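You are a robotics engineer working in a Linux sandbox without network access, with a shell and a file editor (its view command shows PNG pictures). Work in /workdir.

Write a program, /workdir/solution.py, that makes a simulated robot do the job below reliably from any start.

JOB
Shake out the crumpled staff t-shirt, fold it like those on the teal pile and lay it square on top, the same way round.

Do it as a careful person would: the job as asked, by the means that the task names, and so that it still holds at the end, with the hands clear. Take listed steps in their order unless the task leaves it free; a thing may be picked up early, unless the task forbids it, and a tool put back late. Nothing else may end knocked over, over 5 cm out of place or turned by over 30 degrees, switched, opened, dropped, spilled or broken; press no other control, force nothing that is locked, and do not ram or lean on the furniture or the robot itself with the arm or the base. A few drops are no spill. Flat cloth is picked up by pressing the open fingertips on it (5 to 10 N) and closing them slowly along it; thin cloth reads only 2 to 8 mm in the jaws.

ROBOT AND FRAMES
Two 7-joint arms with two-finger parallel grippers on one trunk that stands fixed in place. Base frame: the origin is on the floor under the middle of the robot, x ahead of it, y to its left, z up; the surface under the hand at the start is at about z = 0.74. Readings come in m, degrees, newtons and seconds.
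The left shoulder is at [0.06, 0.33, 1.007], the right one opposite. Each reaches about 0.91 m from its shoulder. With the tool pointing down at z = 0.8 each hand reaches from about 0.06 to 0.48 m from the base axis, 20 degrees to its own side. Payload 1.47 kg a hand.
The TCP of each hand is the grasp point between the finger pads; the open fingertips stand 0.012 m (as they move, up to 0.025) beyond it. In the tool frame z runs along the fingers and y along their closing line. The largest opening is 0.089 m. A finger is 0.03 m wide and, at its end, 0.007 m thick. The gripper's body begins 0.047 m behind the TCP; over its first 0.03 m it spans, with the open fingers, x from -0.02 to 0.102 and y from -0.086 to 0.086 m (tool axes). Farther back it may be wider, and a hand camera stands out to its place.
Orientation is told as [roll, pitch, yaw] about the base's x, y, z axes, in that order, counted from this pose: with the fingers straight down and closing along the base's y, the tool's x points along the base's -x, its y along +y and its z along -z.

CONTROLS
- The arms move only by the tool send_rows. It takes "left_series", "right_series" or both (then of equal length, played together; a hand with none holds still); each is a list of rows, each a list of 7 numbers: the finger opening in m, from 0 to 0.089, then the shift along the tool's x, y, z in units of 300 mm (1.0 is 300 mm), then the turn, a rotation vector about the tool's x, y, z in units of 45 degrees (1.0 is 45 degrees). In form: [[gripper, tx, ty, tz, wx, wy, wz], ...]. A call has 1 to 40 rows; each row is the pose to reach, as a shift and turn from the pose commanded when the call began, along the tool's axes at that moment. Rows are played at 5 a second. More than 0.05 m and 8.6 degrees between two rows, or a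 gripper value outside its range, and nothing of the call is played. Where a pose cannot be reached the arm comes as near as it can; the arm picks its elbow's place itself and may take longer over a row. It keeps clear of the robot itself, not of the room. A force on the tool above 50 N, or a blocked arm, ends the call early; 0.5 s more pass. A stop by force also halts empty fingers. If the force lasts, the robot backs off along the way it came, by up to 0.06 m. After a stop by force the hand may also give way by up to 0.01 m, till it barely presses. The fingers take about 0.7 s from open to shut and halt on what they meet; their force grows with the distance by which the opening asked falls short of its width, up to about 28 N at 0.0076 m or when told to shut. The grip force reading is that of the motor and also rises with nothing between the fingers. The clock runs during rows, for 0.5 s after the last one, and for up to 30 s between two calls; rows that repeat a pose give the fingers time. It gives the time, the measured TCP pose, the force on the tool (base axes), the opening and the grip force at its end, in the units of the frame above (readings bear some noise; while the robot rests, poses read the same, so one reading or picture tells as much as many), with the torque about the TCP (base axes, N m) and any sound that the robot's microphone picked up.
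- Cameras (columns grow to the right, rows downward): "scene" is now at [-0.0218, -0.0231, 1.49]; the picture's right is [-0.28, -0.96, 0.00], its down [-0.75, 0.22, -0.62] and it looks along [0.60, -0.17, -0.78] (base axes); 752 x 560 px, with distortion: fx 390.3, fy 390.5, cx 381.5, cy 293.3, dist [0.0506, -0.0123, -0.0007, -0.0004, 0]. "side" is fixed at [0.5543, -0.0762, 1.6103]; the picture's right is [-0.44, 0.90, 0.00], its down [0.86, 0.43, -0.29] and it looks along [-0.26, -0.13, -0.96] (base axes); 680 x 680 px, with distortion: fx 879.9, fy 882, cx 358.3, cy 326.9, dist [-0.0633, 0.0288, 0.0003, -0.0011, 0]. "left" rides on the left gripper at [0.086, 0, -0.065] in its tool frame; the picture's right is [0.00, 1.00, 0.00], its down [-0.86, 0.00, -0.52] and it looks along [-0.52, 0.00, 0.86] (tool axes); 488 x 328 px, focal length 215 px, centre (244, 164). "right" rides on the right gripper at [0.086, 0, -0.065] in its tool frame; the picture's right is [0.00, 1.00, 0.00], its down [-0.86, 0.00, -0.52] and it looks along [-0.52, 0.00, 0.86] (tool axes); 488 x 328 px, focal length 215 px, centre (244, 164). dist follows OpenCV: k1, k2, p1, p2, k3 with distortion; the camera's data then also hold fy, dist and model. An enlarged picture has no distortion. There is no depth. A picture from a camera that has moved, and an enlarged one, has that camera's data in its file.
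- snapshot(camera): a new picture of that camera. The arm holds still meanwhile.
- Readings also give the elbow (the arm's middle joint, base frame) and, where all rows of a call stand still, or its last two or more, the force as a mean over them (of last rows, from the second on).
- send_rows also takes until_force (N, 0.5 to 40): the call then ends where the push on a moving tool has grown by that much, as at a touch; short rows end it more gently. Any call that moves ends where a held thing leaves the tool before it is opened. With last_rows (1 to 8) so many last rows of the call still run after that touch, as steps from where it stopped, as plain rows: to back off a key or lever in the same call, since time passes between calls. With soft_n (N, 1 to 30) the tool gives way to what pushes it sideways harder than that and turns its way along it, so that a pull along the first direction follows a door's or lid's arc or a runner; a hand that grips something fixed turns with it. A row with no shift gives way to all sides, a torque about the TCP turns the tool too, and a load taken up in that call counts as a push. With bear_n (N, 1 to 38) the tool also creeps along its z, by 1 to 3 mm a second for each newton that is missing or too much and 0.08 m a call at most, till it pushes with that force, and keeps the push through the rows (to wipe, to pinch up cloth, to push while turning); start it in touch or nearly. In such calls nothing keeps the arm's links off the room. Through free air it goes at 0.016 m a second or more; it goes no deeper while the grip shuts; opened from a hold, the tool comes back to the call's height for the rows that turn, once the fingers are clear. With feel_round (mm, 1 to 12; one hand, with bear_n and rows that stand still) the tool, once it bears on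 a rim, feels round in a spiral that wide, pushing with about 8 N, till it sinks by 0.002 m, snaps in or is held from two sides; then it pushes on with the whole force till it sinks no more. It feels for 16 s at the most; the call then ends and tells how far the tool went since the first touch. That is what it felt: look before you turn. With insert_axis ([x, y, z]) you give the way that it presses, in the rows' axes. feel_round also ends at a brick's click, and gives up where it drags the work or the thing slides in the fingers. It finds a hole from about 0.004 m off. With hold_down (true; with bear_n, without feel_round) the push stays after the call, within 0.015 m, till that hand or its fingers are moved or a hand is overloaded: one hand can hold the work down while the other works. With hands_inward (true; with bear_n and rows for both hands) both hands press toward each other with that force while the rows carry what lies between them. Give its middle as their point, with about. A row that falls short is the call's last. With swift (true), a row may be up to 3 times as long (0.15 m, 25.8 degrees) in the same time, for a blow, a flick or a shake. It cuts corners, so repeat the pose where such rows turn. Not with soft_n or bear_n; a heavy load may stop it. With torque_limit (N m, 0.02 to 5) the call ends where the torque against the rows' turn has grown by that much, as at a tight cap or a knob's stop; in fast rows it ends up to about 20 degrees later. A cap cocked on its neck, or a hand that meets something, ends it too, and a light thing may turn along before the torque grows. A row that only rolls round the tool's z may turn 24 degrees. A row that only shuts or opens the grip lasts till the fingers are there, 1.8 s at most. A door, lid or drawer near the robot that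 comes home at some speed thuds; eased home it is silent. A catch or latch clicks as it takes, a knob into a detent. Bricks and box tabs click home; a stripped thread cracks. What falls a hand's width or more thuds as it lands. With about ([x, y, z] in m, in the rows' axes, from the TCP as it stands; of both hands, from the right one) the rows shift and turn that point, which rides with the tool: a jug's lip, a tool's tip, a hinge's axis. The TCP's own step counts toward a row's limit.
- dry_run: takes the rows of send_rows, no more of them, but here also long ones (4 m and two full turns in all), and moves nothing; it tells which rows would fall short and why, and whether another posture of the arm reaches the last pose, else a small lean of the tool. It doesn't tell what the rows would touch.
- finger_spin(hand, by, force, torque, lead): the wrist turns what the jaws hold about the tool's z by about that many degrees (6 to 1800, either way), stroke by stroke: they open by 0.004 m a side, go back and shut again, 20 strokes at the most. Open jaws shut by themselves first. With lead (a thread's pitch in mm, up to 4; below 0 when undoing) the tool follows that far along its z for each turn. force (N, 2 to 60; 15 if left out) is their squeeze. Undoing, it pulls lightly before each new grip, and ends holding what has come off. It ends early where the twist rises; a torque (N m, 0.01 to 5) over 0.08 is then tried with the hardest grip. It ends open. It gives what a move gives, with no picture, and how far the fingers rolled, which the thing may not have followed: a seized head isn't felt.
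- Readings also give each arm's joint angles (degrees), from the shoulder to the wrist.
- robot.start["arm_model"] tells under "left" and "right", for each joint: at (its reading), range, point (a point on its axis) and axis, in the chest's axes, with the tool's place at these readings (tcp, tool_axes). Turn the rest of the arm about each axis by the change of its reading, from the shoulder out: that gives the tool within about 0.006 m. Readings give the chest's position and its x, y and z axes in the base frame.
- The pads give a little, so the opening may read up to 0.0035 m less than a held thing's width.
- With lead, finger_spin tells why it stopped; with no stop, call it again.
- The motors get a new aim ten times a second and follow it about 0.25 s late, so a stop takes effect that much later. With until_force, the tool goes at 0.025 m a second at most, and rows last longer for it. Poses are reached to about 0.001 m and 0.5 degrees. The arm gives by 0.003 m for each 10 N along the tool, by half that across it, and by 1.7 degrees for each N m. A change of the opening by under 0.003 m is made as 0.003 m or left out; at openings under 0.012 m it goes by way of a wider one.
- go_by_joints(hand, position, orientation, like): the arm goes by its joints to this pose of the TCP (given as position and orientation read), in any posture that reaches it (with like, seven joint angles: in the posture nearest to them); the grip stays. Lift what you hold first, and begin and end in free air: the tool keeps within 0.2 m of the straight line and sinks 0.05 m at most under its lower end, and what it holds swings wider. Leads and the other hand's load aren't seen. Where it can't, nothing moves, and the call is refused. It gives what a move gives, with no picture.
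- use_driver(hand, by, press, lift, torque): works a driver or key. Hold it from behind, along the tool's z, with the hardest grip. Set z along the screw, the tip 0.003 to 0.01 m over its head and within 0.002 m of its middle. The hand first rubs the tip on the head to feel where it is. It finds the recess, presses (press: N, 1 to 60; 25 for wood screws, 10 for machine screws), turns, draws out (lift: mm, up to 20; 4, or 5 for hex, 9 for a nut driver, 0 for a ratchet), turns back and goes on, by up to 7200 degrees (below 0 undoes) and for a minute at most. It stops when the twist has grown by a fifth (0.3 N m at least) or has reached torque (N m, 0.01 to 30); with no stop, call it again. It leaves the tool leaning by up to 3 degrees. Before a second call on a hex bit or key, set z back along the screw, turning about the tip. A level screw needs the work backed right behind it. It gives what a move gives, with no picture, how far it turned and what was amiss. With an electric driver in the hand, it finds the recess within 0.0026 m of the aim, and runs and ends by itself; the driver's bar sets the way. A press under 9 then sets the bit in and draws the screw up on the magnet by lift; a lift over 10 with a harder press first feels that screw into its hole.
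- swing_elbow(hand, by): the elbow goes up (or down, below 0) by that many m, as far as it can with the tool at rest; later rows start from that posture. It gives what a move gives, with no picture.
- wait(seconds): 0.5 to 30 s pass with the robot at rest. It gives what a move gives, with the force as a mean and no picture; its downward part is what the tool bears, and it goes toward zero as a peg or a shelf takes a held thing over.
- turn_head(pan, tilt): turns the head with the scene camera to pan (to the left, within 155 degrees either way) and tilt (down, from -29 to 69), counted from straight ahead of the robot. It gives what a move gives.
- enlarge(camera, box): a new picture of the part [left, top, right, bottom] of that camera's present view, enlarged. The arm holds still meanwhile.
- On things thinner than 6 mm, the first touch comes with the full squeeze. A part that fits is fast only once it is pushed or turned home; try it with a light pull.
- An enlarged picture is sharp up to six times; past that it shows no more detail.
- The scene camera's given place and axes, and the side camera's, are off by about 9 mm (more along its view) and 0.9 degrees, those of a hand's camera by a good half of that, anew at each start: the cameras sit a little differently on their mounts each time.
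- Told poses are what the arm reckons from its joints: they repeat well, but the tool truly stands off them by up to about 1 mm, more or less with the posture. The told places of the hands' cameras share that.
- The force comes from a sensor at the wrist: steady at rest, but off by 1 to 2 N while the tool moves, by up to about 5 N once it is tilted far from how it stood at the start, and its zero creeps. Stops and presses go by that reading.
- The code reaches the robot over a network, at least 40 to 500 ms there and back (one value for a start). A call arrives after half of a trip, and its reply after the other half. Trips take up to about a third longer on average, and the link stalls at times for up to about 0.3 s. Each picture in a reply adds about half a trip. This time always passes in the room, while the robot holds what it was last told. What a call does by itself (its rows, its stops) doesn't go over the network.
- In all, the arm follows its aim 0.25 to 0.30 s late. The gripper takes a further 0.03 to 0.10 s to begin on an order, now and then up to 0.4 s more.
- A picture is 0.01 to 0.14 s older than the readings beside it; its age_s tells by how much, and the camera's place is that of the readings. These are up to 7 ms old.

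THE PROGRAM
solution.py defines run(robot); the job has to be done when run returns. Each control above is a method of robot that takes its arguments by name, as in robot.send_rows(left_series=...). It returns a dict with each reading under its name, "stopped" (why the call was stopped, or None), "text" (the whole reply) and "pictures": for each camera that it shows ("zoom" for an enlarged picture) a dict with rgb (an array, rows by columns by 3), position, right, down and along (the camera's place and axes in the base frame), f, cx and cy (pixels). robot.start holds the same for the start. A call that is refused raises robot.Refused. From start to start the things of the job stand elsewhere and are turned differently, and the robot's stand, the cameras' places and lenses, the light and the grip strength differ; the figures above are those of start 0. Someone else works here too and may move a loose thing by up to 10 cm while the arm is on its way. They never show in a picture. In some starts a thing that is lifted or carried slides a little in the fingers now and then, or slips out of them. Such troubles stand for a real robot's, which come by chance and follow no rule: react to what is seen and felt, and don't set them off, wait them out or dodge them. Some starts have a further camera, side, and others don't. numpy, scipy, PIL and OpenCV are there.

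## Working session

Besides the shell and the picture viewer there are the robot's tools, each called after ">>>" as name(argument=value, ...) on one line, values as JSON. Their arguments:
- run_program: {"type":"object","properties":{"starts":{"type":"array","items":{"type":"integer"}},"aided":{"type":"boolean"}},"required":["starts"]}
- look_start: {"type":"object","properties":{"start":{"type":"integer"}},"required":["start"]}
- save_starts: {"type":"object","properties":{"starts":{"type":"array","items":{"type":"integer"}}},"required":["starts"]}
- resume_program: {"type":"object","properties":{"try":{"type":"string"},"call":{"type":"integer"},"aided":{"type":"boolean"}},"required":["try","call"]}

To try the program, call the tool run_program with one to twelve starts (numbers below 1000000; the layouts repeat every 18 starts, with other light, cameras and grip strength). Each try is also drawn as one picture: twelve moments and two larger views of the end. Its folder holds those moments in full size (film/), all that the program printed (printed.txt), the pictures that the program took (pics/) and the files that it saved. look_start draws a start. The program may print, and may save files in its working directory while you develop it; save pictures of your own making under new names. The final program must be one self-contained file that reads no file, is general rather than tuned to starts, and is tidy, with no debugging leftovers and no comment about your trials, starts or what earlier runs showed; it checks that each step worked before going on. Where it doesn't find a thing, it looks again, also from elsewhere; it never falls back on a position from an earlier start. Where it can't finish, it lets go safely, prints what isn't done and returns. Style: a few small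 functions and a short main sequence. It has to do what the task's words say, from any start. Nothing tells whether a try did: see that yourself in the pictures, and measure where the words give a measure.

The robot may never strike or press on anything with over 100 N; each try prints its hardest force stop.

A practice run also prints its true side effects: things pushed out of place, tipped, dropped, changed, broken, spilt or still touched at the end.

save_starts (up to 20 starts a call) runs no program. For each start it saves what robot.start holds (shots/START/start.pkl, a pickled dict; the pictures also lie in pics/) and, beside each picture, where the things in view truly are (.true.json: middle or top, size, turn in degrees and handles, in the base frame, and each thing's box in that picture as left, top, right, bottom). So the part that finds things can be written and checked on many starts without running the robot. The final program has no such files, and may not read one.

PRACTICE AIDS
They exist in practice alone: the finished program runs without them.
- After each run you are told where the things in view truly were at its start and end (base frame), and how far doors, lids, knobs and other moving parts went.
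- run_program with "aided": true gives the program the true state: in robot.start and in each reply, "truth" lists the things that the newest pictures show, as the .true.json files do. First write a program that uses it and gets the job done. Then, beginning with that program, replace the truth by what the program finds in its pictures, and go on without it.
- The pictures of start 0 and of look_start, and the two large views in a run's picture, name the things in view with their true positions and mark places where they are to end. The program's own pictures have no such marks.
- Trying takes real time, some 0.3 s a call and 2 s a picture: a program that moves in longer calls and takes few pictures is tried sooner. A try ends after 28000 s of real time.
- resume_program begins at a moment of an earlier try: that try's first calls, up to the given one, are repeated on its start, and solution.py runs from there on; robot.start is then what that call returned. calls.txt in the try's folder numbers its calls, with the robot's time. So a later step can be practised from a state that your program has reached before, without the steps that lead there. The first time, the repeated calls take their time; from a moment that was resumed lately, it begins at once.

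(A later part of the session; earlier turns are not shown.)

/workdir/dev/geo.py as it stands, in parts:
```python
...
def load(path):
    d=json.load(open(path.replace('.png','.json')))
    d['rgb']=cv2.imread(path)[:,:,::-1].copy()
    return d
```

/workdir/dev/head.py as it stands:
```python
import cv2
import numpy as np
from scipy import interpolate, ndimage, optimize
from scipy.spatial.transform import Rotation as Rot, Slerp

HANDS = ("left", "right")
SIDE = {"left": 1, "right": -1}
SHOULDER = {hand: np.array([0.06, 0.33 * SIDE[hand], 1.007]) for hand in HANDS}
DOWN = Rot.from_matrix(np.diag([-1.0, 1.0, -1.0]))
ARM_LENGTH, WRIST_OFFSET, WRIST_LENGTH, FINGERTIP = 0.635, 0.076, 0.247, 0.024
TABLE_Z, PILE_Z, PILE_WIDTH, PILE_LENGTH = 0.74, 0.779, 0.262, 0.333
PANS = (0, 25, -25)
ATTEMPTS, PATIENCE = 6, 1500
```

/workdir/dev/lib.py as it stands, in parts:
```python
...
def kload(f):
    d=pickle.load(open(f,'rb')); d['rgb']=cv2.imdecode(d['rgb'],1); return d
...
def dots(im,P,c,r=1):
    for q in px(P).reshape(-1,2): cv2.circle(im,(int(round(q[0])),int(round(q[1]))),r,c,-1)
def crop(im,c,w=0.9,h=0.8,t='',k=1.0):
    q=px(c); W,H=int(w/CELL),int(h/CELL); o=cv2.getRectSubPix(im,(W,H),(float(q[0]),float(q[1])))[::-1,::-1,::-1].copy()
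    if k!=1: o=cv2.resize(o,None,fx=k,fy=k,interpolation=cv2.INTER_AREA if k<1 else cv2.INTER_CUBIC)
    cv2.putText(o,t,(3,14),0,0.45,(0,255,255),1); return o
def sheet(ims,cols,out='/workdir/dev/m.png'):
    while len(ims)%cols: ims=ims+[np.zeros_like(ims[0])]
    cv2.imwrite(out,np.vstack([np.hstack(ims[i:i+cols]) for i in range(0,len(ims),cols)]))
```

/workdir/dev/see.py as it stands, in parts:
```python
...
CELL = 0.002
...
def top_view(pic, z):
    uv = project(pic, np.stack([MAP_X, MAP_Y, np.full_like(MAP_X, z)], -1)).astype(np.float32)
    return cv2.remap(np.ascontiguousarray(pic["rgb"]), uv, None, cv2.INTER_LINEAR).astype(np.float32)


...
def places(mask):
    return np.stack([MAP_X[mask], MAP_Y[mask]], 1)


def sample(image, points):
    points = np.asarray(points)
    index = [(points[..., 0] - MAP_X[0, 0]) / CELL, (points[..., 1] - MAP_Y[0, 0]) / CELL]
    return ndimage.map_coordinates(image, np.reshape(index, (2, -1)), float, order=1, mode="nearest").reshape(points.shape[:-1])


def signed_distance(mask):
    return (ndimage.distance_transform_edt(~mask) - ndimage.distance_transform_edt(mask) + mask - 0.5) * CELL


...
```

```bash
cat > /tmp/w/ft3.py <<'E'
exec(open('/workdir/dev/lib.py').read())
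D=pickle.load(open('/tmp/w/ds.pkl','rb')); N=['h1','h2','cD','cL']
def pointed(radius, *shunned):
    def rate(mask):
        out = ndimage.distance_transform_edt(ndimage.distance_transform_edt(mask) * CELL <= radius)[mask] * CELL - radius
        return out - sum(np.linalg.norm(places(mask) - point, axis=1) < 0.22 for point in shunned)
    return rate
def farthest(*weighted):
    return lambda mask: sum(weight * np.linalg.norm(places(mask) - point[:2], axis=1) for weight, point in weighted)
def name(e,p,r=0.11):
    k=np.linalg.norm(e['true']-p,axis=1); return '+'.join(N[j] for j in np.flatnonzero(k<r)) or '?'
ims=[];S=[]
for i,e in enumerate(D):
    held=e['held']; hs=[name(e,held[h]) for h in HANDS]
    if hs==['cL','cD']: continue
    mask=e['mask']; P=places(mask)
    rate=pointed(0.07,*held.values()); r=rate(mask); tip=P[np.argmax(r)]
    keeping,changing=sorted(HANDS,key=lambda h:-np.linalg.norm(tip-held[h]))
    sd=sample(signed_distance(mask),np.linspace(tip,held[changing],20)[2:-4])
    if sd.max()>0.03: continue
    v=top_view(kload(e['f']),0.744); im=v.astype(np.uint8); dots(im,e['true'][:2],(255,0,0),4); dots(im,e['true'][2:3],(0,0,255),4); dots(im,e['true'][3:],(0,200,255),4)
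    picks=[tip,P[np.argmax(farthest((1,held[changing]),(0.3,held[keeping]))(mask))],P[np.argmax(pointed(0.07,*held.values(),tip)(mask))],P[np.argmax(farthest((1,held[changing]),(0.6,held[keeping]))(mask))]]
    for p,c in zip(picks,[(255,255,255),(255,0,255),(255,255,0)]): dots(im,p,c,5)
    S.append([np.linalg.norm(e['true'][2:]-p,axis=1).min() for p in picks]+[np.linalg.norm(tip-held[keeping]),np.linalg.norm(held['left']-held['right']),sd.min()])
    ims.append(crop(im,(held['left']+held['right'])/2-(0.2,0),1.0,0.65,'%s %s %.2f s%.2f'%(e['name'],hs,*S[-1][4:6]),0.72))
S=np.array(S); print(np.round(S,2)); print((S[:,:4]<0.09).mean(0))
sheet(ims,5)
E
python3 /tmp/w/ft3.py
```

```text
[[ 0.36  0.05  0.27  0.07  0.41  0.57 -0.03]
 [ 0.26  0.04  0.27  0.04  0.46  0.65 -0.  ]
 [ 0.24  0.04  0.37  0.04  0.55  0.59 -0.02]
 [ 0.25  0.05  0.26  0.05  0.5   0.61 -0.11]
 [ 0.27  0.03  0.27  0.27  0.53  0.64 -0.1 ]
 [ 0.27  0.02  0.28  0.02  0.53  0.67 -0.04]
 [ 0.03  0.53  0.23  0.23  0.72  0.72 -0.03]
 [ 0.02  0.05  0.22  0.19  0.47  0.68 -0.01]
 [ 0.02  0.51  0.31  0.51  0.58  0.64 -0.04]
 [ 0.4   0.02  0.05  0.02  0.66  0.68  0.  ]
 [ 0.43  0.05  0.27  0.44  0.48  0.62 -0.05]
 [ 0.16  0.04  0.17  0.04  0.35  0.49 -0.04]
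 [ 0.25  0.01  0.02  0.    0.62  0.69 -0.01]
 [ 0.02  0.45  0.25  0.03  0.39  0.44 -0.02]
 [ 0.08  0.1   0.34  0.01  0.5   0.58 -0.05]
 [ 0.39  0.01  0.28  0.3   0.44  0.56 -0.02]
 [ 0.21  0.01  0.01  0.01  0.59  0.69 -0.  ]
 [ 0.49  0.03  0.03  0.03  0.73  0.6  -0.02]
 [ 0.16  0.24  0.09  0.24  0.58  0.71 -0.  ]
 [ 0.02  0.06  0.17  0.01  0.54  0.74 -0.03]
 [ 0.33  0.03  0.05  0.26  0.46  0.56 -0.15]
 [ 0.26  0.45  0.45  0.45  0.74  0.65 -0.03]
 [ 0.41  0.04  0.34  0.04  0.52  0.69 -0.01]
 [ 0.32  0.45  0.45  0.45  0.35  0.64 -0.02]
 [ 0.02  0.02  0.16  0.02  0.52  0.38 -0.03]
 [ 0.02  0.52  0.26  0.17  0.46  0.72 -0.06]
 [ 0.36  0.    0.02  0.01  0.6   0.55 -0.05]
 [ 0.02  0.33  0.33  0.33  0.64  0.69 -0.01]
 [ 0.4   0.25  0.03  0.01  0.65  0.65 -0.02]
 [ 0.39  0.    0.02  0.39  0.61  0.67 -0.03]
 [ 0.1   0.41  0.41  0.41  0.76  0.64 -0.01]
 [ 0.36  0.02  0.09  0.02  0.58  0.55 -0.04]
 [ 0.26  0.26  0.19  0.26  0.54  0.48 -0.08]
 [ 0.13  0.03  0.25  0.03  0.45  0.62 -0.05]
 [ 0.21  0.07  0.33  0.36  0.51  0.53 -0.06]
 [ 0.15  0.4   0.4   0.41  0.69  0.55 -0.02]]
[0.25       0.63888889 0.27777778 0.52777778]
```

View /workdir/dev/m.png

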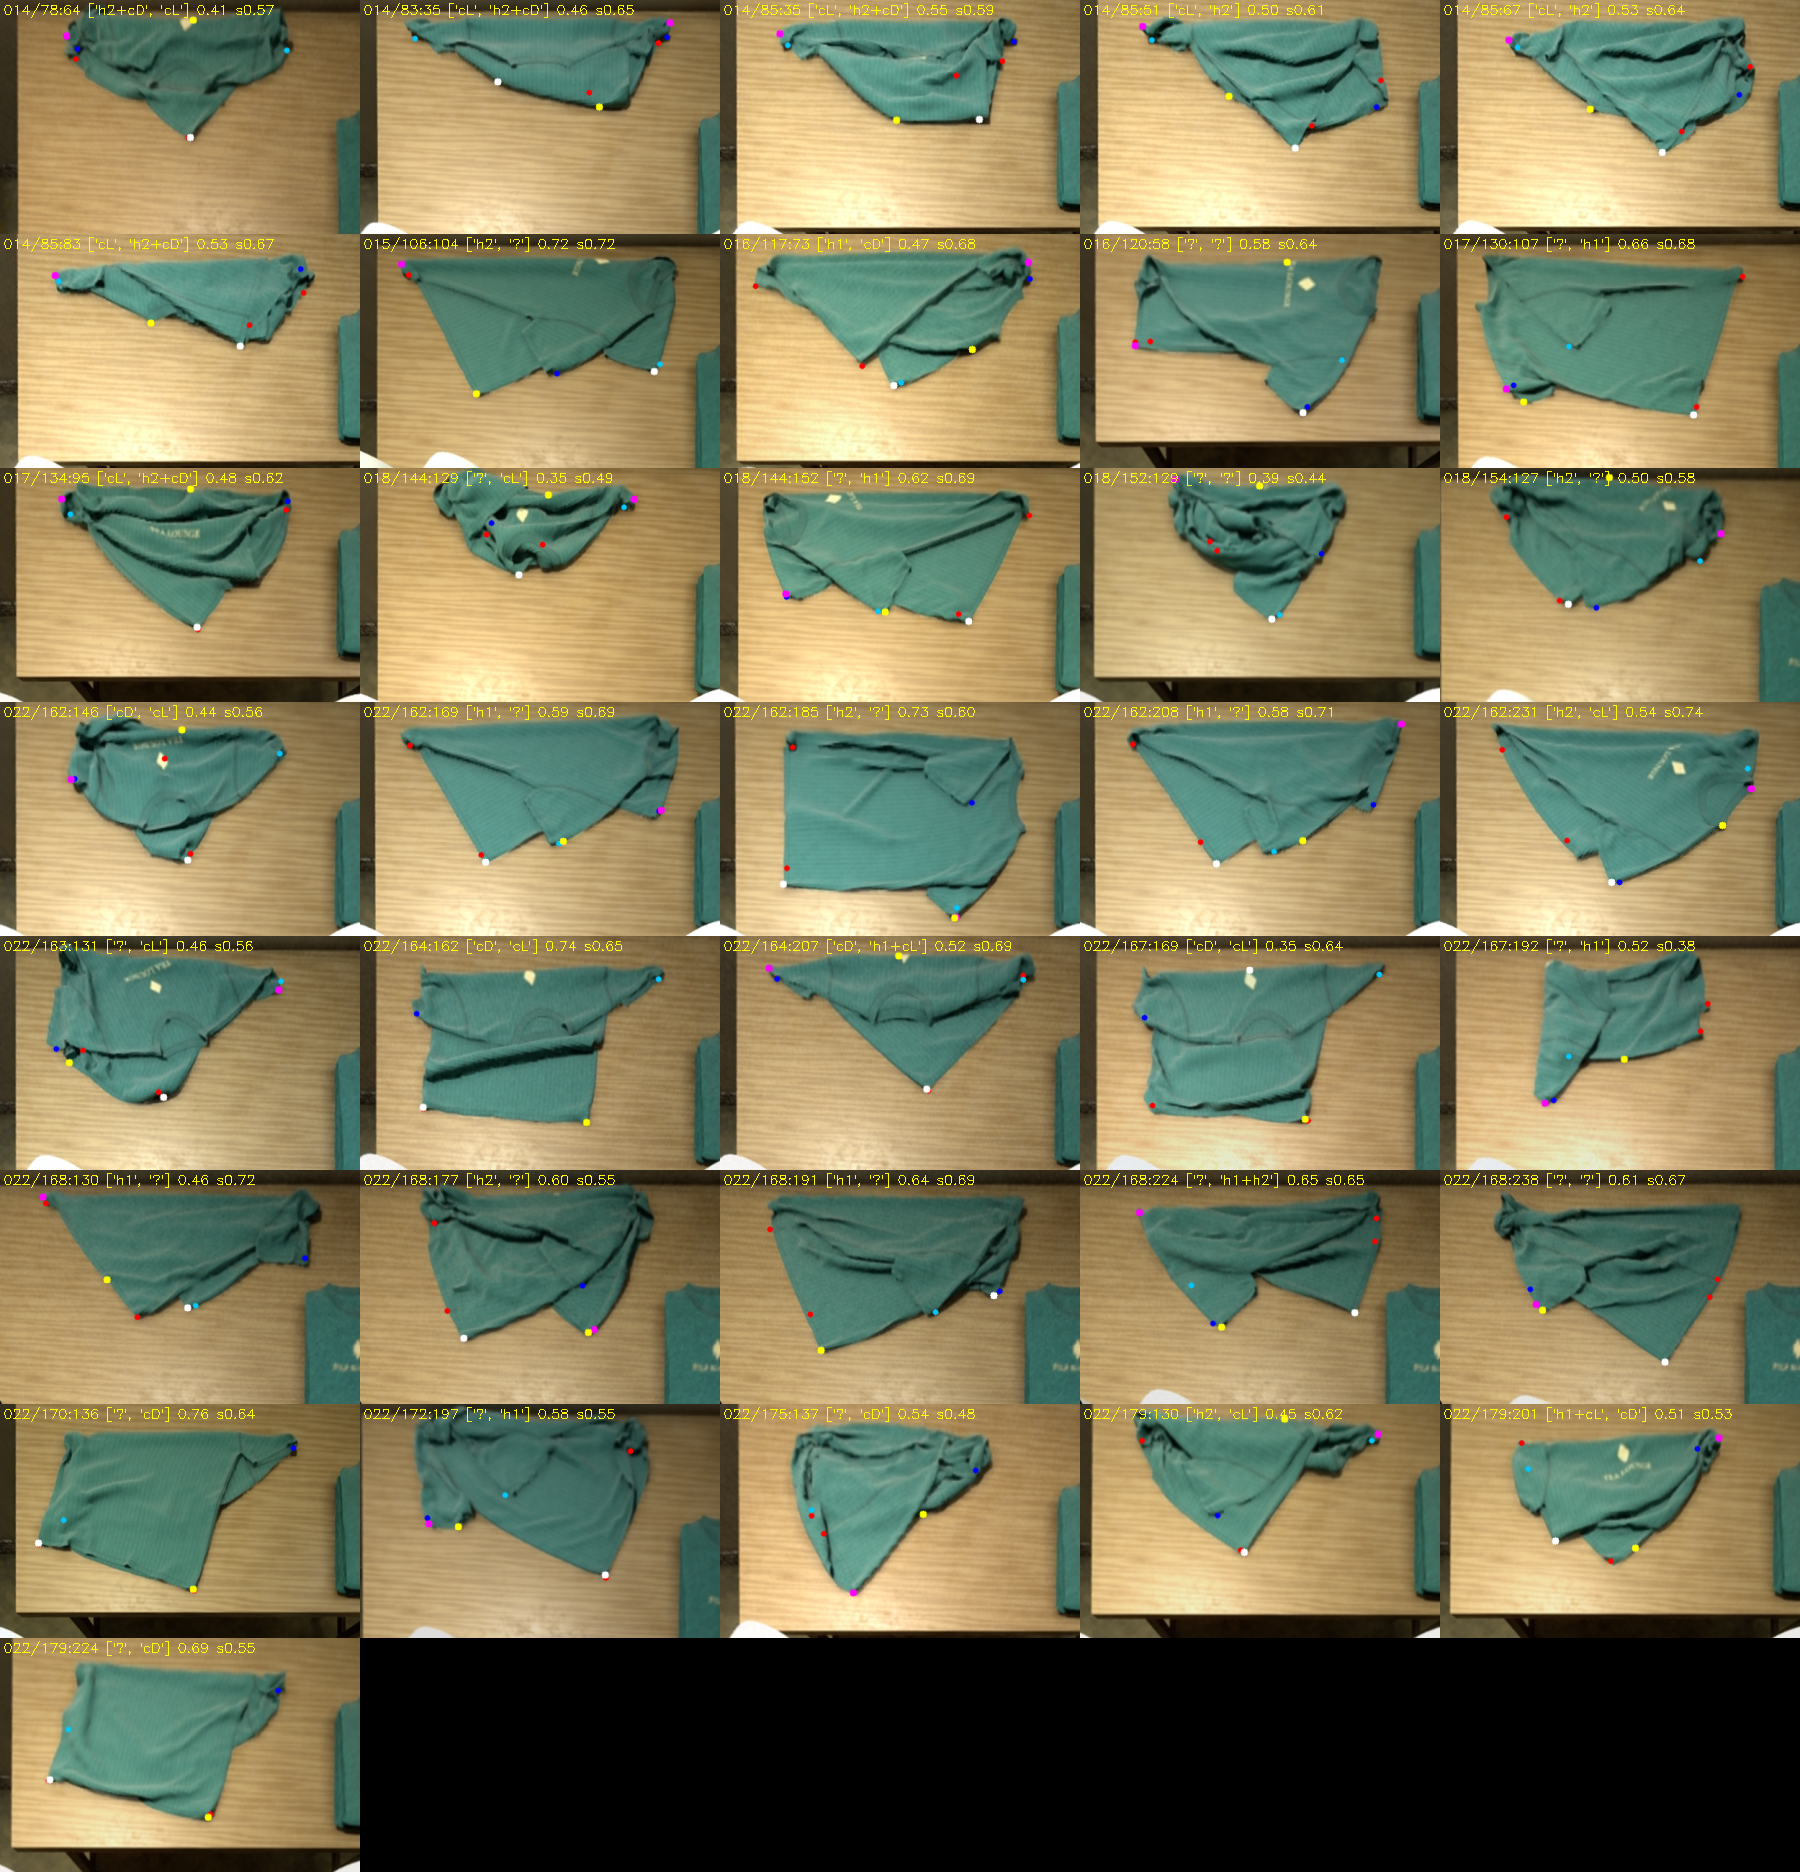

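```bash
cd /workdir; cat dev/fr.py; echo ----; cat dev/endtru.py; echo ----; cat dev/tru.py; echo ----; cat dev/sum.sh; echo ----; cat /tmp/w/t.py; echo ----; cat /tmp/w/e17n.py; echo; ls runs/022_start165 | head -30; ls runs/022_start165/pics | head; echo ---; cat dev/fake.py
```

```text
"""fr.py RUN RUN ...: finals of resume runs (any start), latest last"""
exec(open('/workdir/dev/lib.py').read())
ims=[]
for run in sys.argv[1:]:
  for d in sorted(glob.glob(f'/workdir/runs/{run}_*')):
    fs=sorted(glob.glob(d+'/k???_dz.pkl'))
    if not fs: continue
    pic=kload(fs[0]); L=open(d+'/log.txt').read(); H=L[:L.find('KEEP done')]
    fr=np.array(eval(re.findall(r'^pile (\[.*?\])',H,re.M)[-1])); r=0.001
    v,u=np.meshgrid(np.arange(-0.235,0.235,r),np.arange(-0.2,0.2,r),indexing='ij')
    P=on_table(fr,np.stack([u,v],-1)); uv=project(pic,np.concatenate([P,np.full(P.shape[:2]+(1,),0.795)],-1)).astype(np.float32)
    im=cv2.remap(np.ascontiguousarray(pic['rgb']),uv,None,cv2.INTER_CUBIC)[:,:,::-1].copy()
    cv2.rectangle(im,(200-143,235-201),(200+143,235+171),(0,0,255),1); cv2.putText(im,d.split('/')[-1],(3,14),0,0.5,(0,255,255),1); ims.append(im)
sheet(ims,min(4,len(ims)))
----
exec(open('/workdir/dev/lib.py').read())
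for d in sorted(glob.glob(f'/workdir/runs/{sys.argv[1]}_*')):
    L=open(d+'/log.txt').read()
    if 'KEEP ez' not in L: continue
    def st(H):
        T=re.findall(r'TRUE (\[\[.*?\]\]) (\[.*?\]) (\S+) (\S+) C (\[\[.*?\]\]) (\[.*?\])',H)[-1]; return np.array(eval(T[4]))[:,:2],np.array(eval(T[1]))[:2],T[3]
    O=re.findall(r'OTHER folded teal t-shirt (\[.*?\]) (\S+)',L); C,n,top=st(L)
    c=np.array(eval(O[-2][0]))[:2]; yaw=float(O[-2][1])+90; fr=np.r_[c,180+yaw]
    C=in_frame(fr,C)*(1,-1); near=C[C[:,1]<0]; far=C[C[:,1]>0]; near=near[np.argsort(near[:,0])]; far=far[np.argsort(far[:,0])]
    print(d[-3:],'near',(near*1000).round().astype(int).tolist(),'far',(far*1000).round().astype(int).tolist(),'neck',(in_frame(fr,n)*(1000,-1000)).round(),top,'pile moved',((c-eval(O[0][0])[:2])*1000).round(),yaw,((np.array(eval(O[-1][0]))-eval(O[1][0]))[:2]*1000).round(),O[-1][1])
----
"""tru.py RUN: true extremes of finished folds in my pile frame (x far positive)"""
exec(open('/workdir/dev/lib.py').read())
for d in sorted(glob.glob(f'/workdir/runs/{sys.argv[1]}_*')):
    L=open(d+'/log.txt').read()
    for m in re.finditer('KEEP done',L):
        H=L[:m.start()]; fr=np.array(eval(re.findall(r'^pile (\[.*?\])',H,re.M)[-1]))
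        T=re.findall(r'TRUE (\[\[.*?\]\]) (\[.*?\]) (\S+) (\S+) C (\[\[.*?\]\]) (\[.*?\])',H)
        if not T: continue
        T=T[-1]; C=in_frame(fr,np.array(eval(T[4]))[:,:2])*(1,-1); n=in_frame(fr,np.array(eval(T[1]))[:2])*(1,-1)
        near=C[C[:,1]<0]; far=C[C[:,1]>0]; near=near[np.argsort(near[:,0])]; far=far[np.argsort(far[:,0])]
        tips=re.findall(r'^print .*(\[.*\])',H,re.M)
        print(d.split('/')[-1],'near',(near*1000).round().astype(int).tolist(),'far',(far*1000).round().astype(int).tolist(),'neck',(n*1000).round().astype(int),'len %.3f'%(n[1]+0.015-near[:,1].min()),'top',T[3],tips[-1:] )
----
#!/bin/bash
r=$1; shift
for s in "$@"; do f=/workdir/runs/${r}_start$s/log.txt; echo "== $s $(head -1 $f | tr -d "'" | cut -c1-${W:-62})"; grep "^span\|^hem\|^missed\|untwist\|^taut\|^SETB\|KEEP done\|^near grip\|^next\|^print\|^flaw" $f | sed 's/^hem \[.*\]/hem/' | cut -c1-70 | uniq | tr '\n' ';'; grep -B2 "KEEP hang3" $f | grep -o " o0[.0-9]*" | tail -2 | tr -d '\n'; echo; done
----
exec(open('/workdir/dev/fake2.py').read())
S.PILE.update({14:(.525,-.574),15:(.575,-.574)})
for k in eval(sys.argv[1]):
    r=fake.Fake(k); px,py=S.PILE[k]; chk=Check(); old=watch(chk); S.Rig.wall=px+0.465
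    S.calibrate=lambda g: None; S.layout=lambda r: k
    def init(s,rig):
        s.top=0.779; s.pile=np.array([px-0.015,py,180.]); s.size=np.array([0.264,0.335]); s.near,s.far,s.left=px-0.23,px+0.47,py+1.024
        s.home=None; global SC; SC=s
    S.Scene.__init__=init
    S.Scene.find_pile=lambda s,p: True
    xe=px-0.235; yc=py+0.572; end=max(xe+0.45,0.8)
    def rect(fr,w,l): return S.on_table(np.array(fr),[(-w,-l),(w,-l),(w,l),(-w,l)])
    def seq():
        yield rect([xe+0.25,py+0.48,0],0.12,0.12); yield rect([xe+0.2,yc,0],0.3,0.06)
        d=np.array([(end+.02,yc+.38),(end+.02,yc-.38),(end-.2,yc-.15),(end-.2,yc-.24),(end-.36,yc-.24),(end-.33,yc+.1)]); yield d; yield d
        sh=S.on_table(np.array([end+0.19,yc,180]),S.EDGE); sh[:,0]=np.minimum(sh[:,0],end+0.02); yield sh; yield sh
        while 1: yield rect([max(xe+0.015,0.26)+0.17,min(-0.2+0.44,SC.left-0.25),180],0.24,0.17)
    it=seq()
    def shirt(s,rig,tag,z=0): m=paint(next(it)); return np.where(m[...,None],[20,120,110],[200,150,100]).astype(np.float32),m
    def hf(rig,sc,tag):
        m=sc.shirt(rig,tag)[1]; return m,np.r_[S.places(m).mean(0),180]
    S.half_frame=hf; S.flaw=lambda g,s: None
    S.Scene.shirt=shirt
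    S.run(r); S.Rig.play=old; print(k,r.r['clock'],{a:round(float(v),3) for a,v in chk.w.items() if v<0.01 and a[0]!='base'},[l[:40] for l in open('log.txt') if l[:3] in('SET','GOO','END','ret','nex')][-3:])
----
def run(robot):
    g=Rig(robot); k=layout(robot); L=[0,1,2,3,5,6,8,10,12,13,4,17]; i=L.index(k)
    P=dict(skew=(0.038,0.05)[i%2],shake=i//2%2,mid=0.369,u=0.146,end=0.119,dv=0.012,d=0.265,turn=-0.265,force=[None]*9)
    log(k,P)
    try:
        g.home(); calibrate(g); g.park()
        sc=Scene(g); LIMIT[0]=720
        fault=do_job(g,sc,P); wind_up(g,sc); log('END',fault)
        keep('ez',g.zoom(g.look(),[*sc.pile[:2],PILE_Z],115))
    except Exception as e:
        log(traceback.format_exc()); print('EXC',repr(e)[:150]); keep('exc',g.look())

calls.txt
film
film.png
k012_scene.pkl
k013_take.pkl
k021_take.pkl
k035_lay.pkl
k036_flat.pkl
k050_half.pkl
k058_pushed.pkl
k074_done.pkl
k075_dz.pkl
k077_exc.pkl
k079_exc.pkl
k081_exc.pkl
k101_cleared.pkl
k109_end.pkl
k110_take.pkl
k118_take.pkl
k130_lay.pkl
k131_take.pkl
k146_lay.pkl
k147_flat.pkl
k161_half.pkl
k169_pushed.pkl
k184_done.pkl
k185_dz.pkl
k194_end.pkl
k196_ez.pkl
log.txt
000_left.json
000_left.png
000_right.json
000_right.png
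000_scene.json
000_scene.png
000_side.json
000_side.png
005_scene.json
005_scene.png
---
"""kinematic stand-in: checks row limits only"""
import numpy as np, pickle, json
from scipy.spatial.transform import Rotation as Rot
R0=np.diag([-1.,1.,-1.])
class Fake:
    class Refused(Exception): pass
    def __init__(s,k):
        s.start=pickle.load(open(f'/workdir/shots/{k}/start.pkl','rb')); s.start['truth']=json.load(open(f'/workdir/shots/{k}/pics/000_scene.true.json'))['things']
        s.r=dict(s.start); s.r['text']=''
    def _r(s): return dict(s.r)
    def send_rows(s,left_series=None,right_series=None,swift=False,**kw):
        n=0
        for h,rows in (('left',left_series),('right',right_series)):
            if rows is None: continue
            rows=np.array(rows); n=len(rows); assert 1<=n<=40
            p=np.vstack([[0,0,0],rows[:,1:4]*0.3]); w=Rot.from_rotvec(np.vstack([[0,0,0],rows[:,4:]*np.pi/4])); k=3 if swift else 1
            assert np.linalg.norm(np.diff(p,axis=0),axis=1).max()<=0.05*k,np.linalg.norm(np.diff(p,axis=0),axis=1)
            assert np.degrees((w[:-1].inv()*w[1:]).magnitude()).max()<=8.6*k
            Q=Rot.from_euler('xyz',s.r[h+'_orientation'],degrees=True).as_matrix()@R0
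            s.r[h+'_position']=(np.array(s.r[h+'_position'])+Q@p[-1]).tolist(); s.r[h+'_orientation']=Rot.from_matrix(Q@w[-1].as_matrix()@R0.T).as_euler('xyz',degrees=True).tolist()
            s.r[h+'_opening']=max(rows[-1,0],0.004)
        s.r['clock']=round(s.r['clock']+n*0.2+0.7,1); return s._r()
    def go_by_joints(s,hand,position,orientation,like=None):
        s.r[hand+'_position']=position; s.r[hand+'_orientation']=orientation; s.r[hand+'_joint angles']=[0]*7; return s._r()
    def turn_head(s,**k): return s._r()
    def wait(s,**k): return s._r()
    def snapshot(s,camera): return s._r()
    def enlarge(s,camera,box): r=s._r(); r['pictures']={'zoom':s.r['pictures'][camera]}; return r
```

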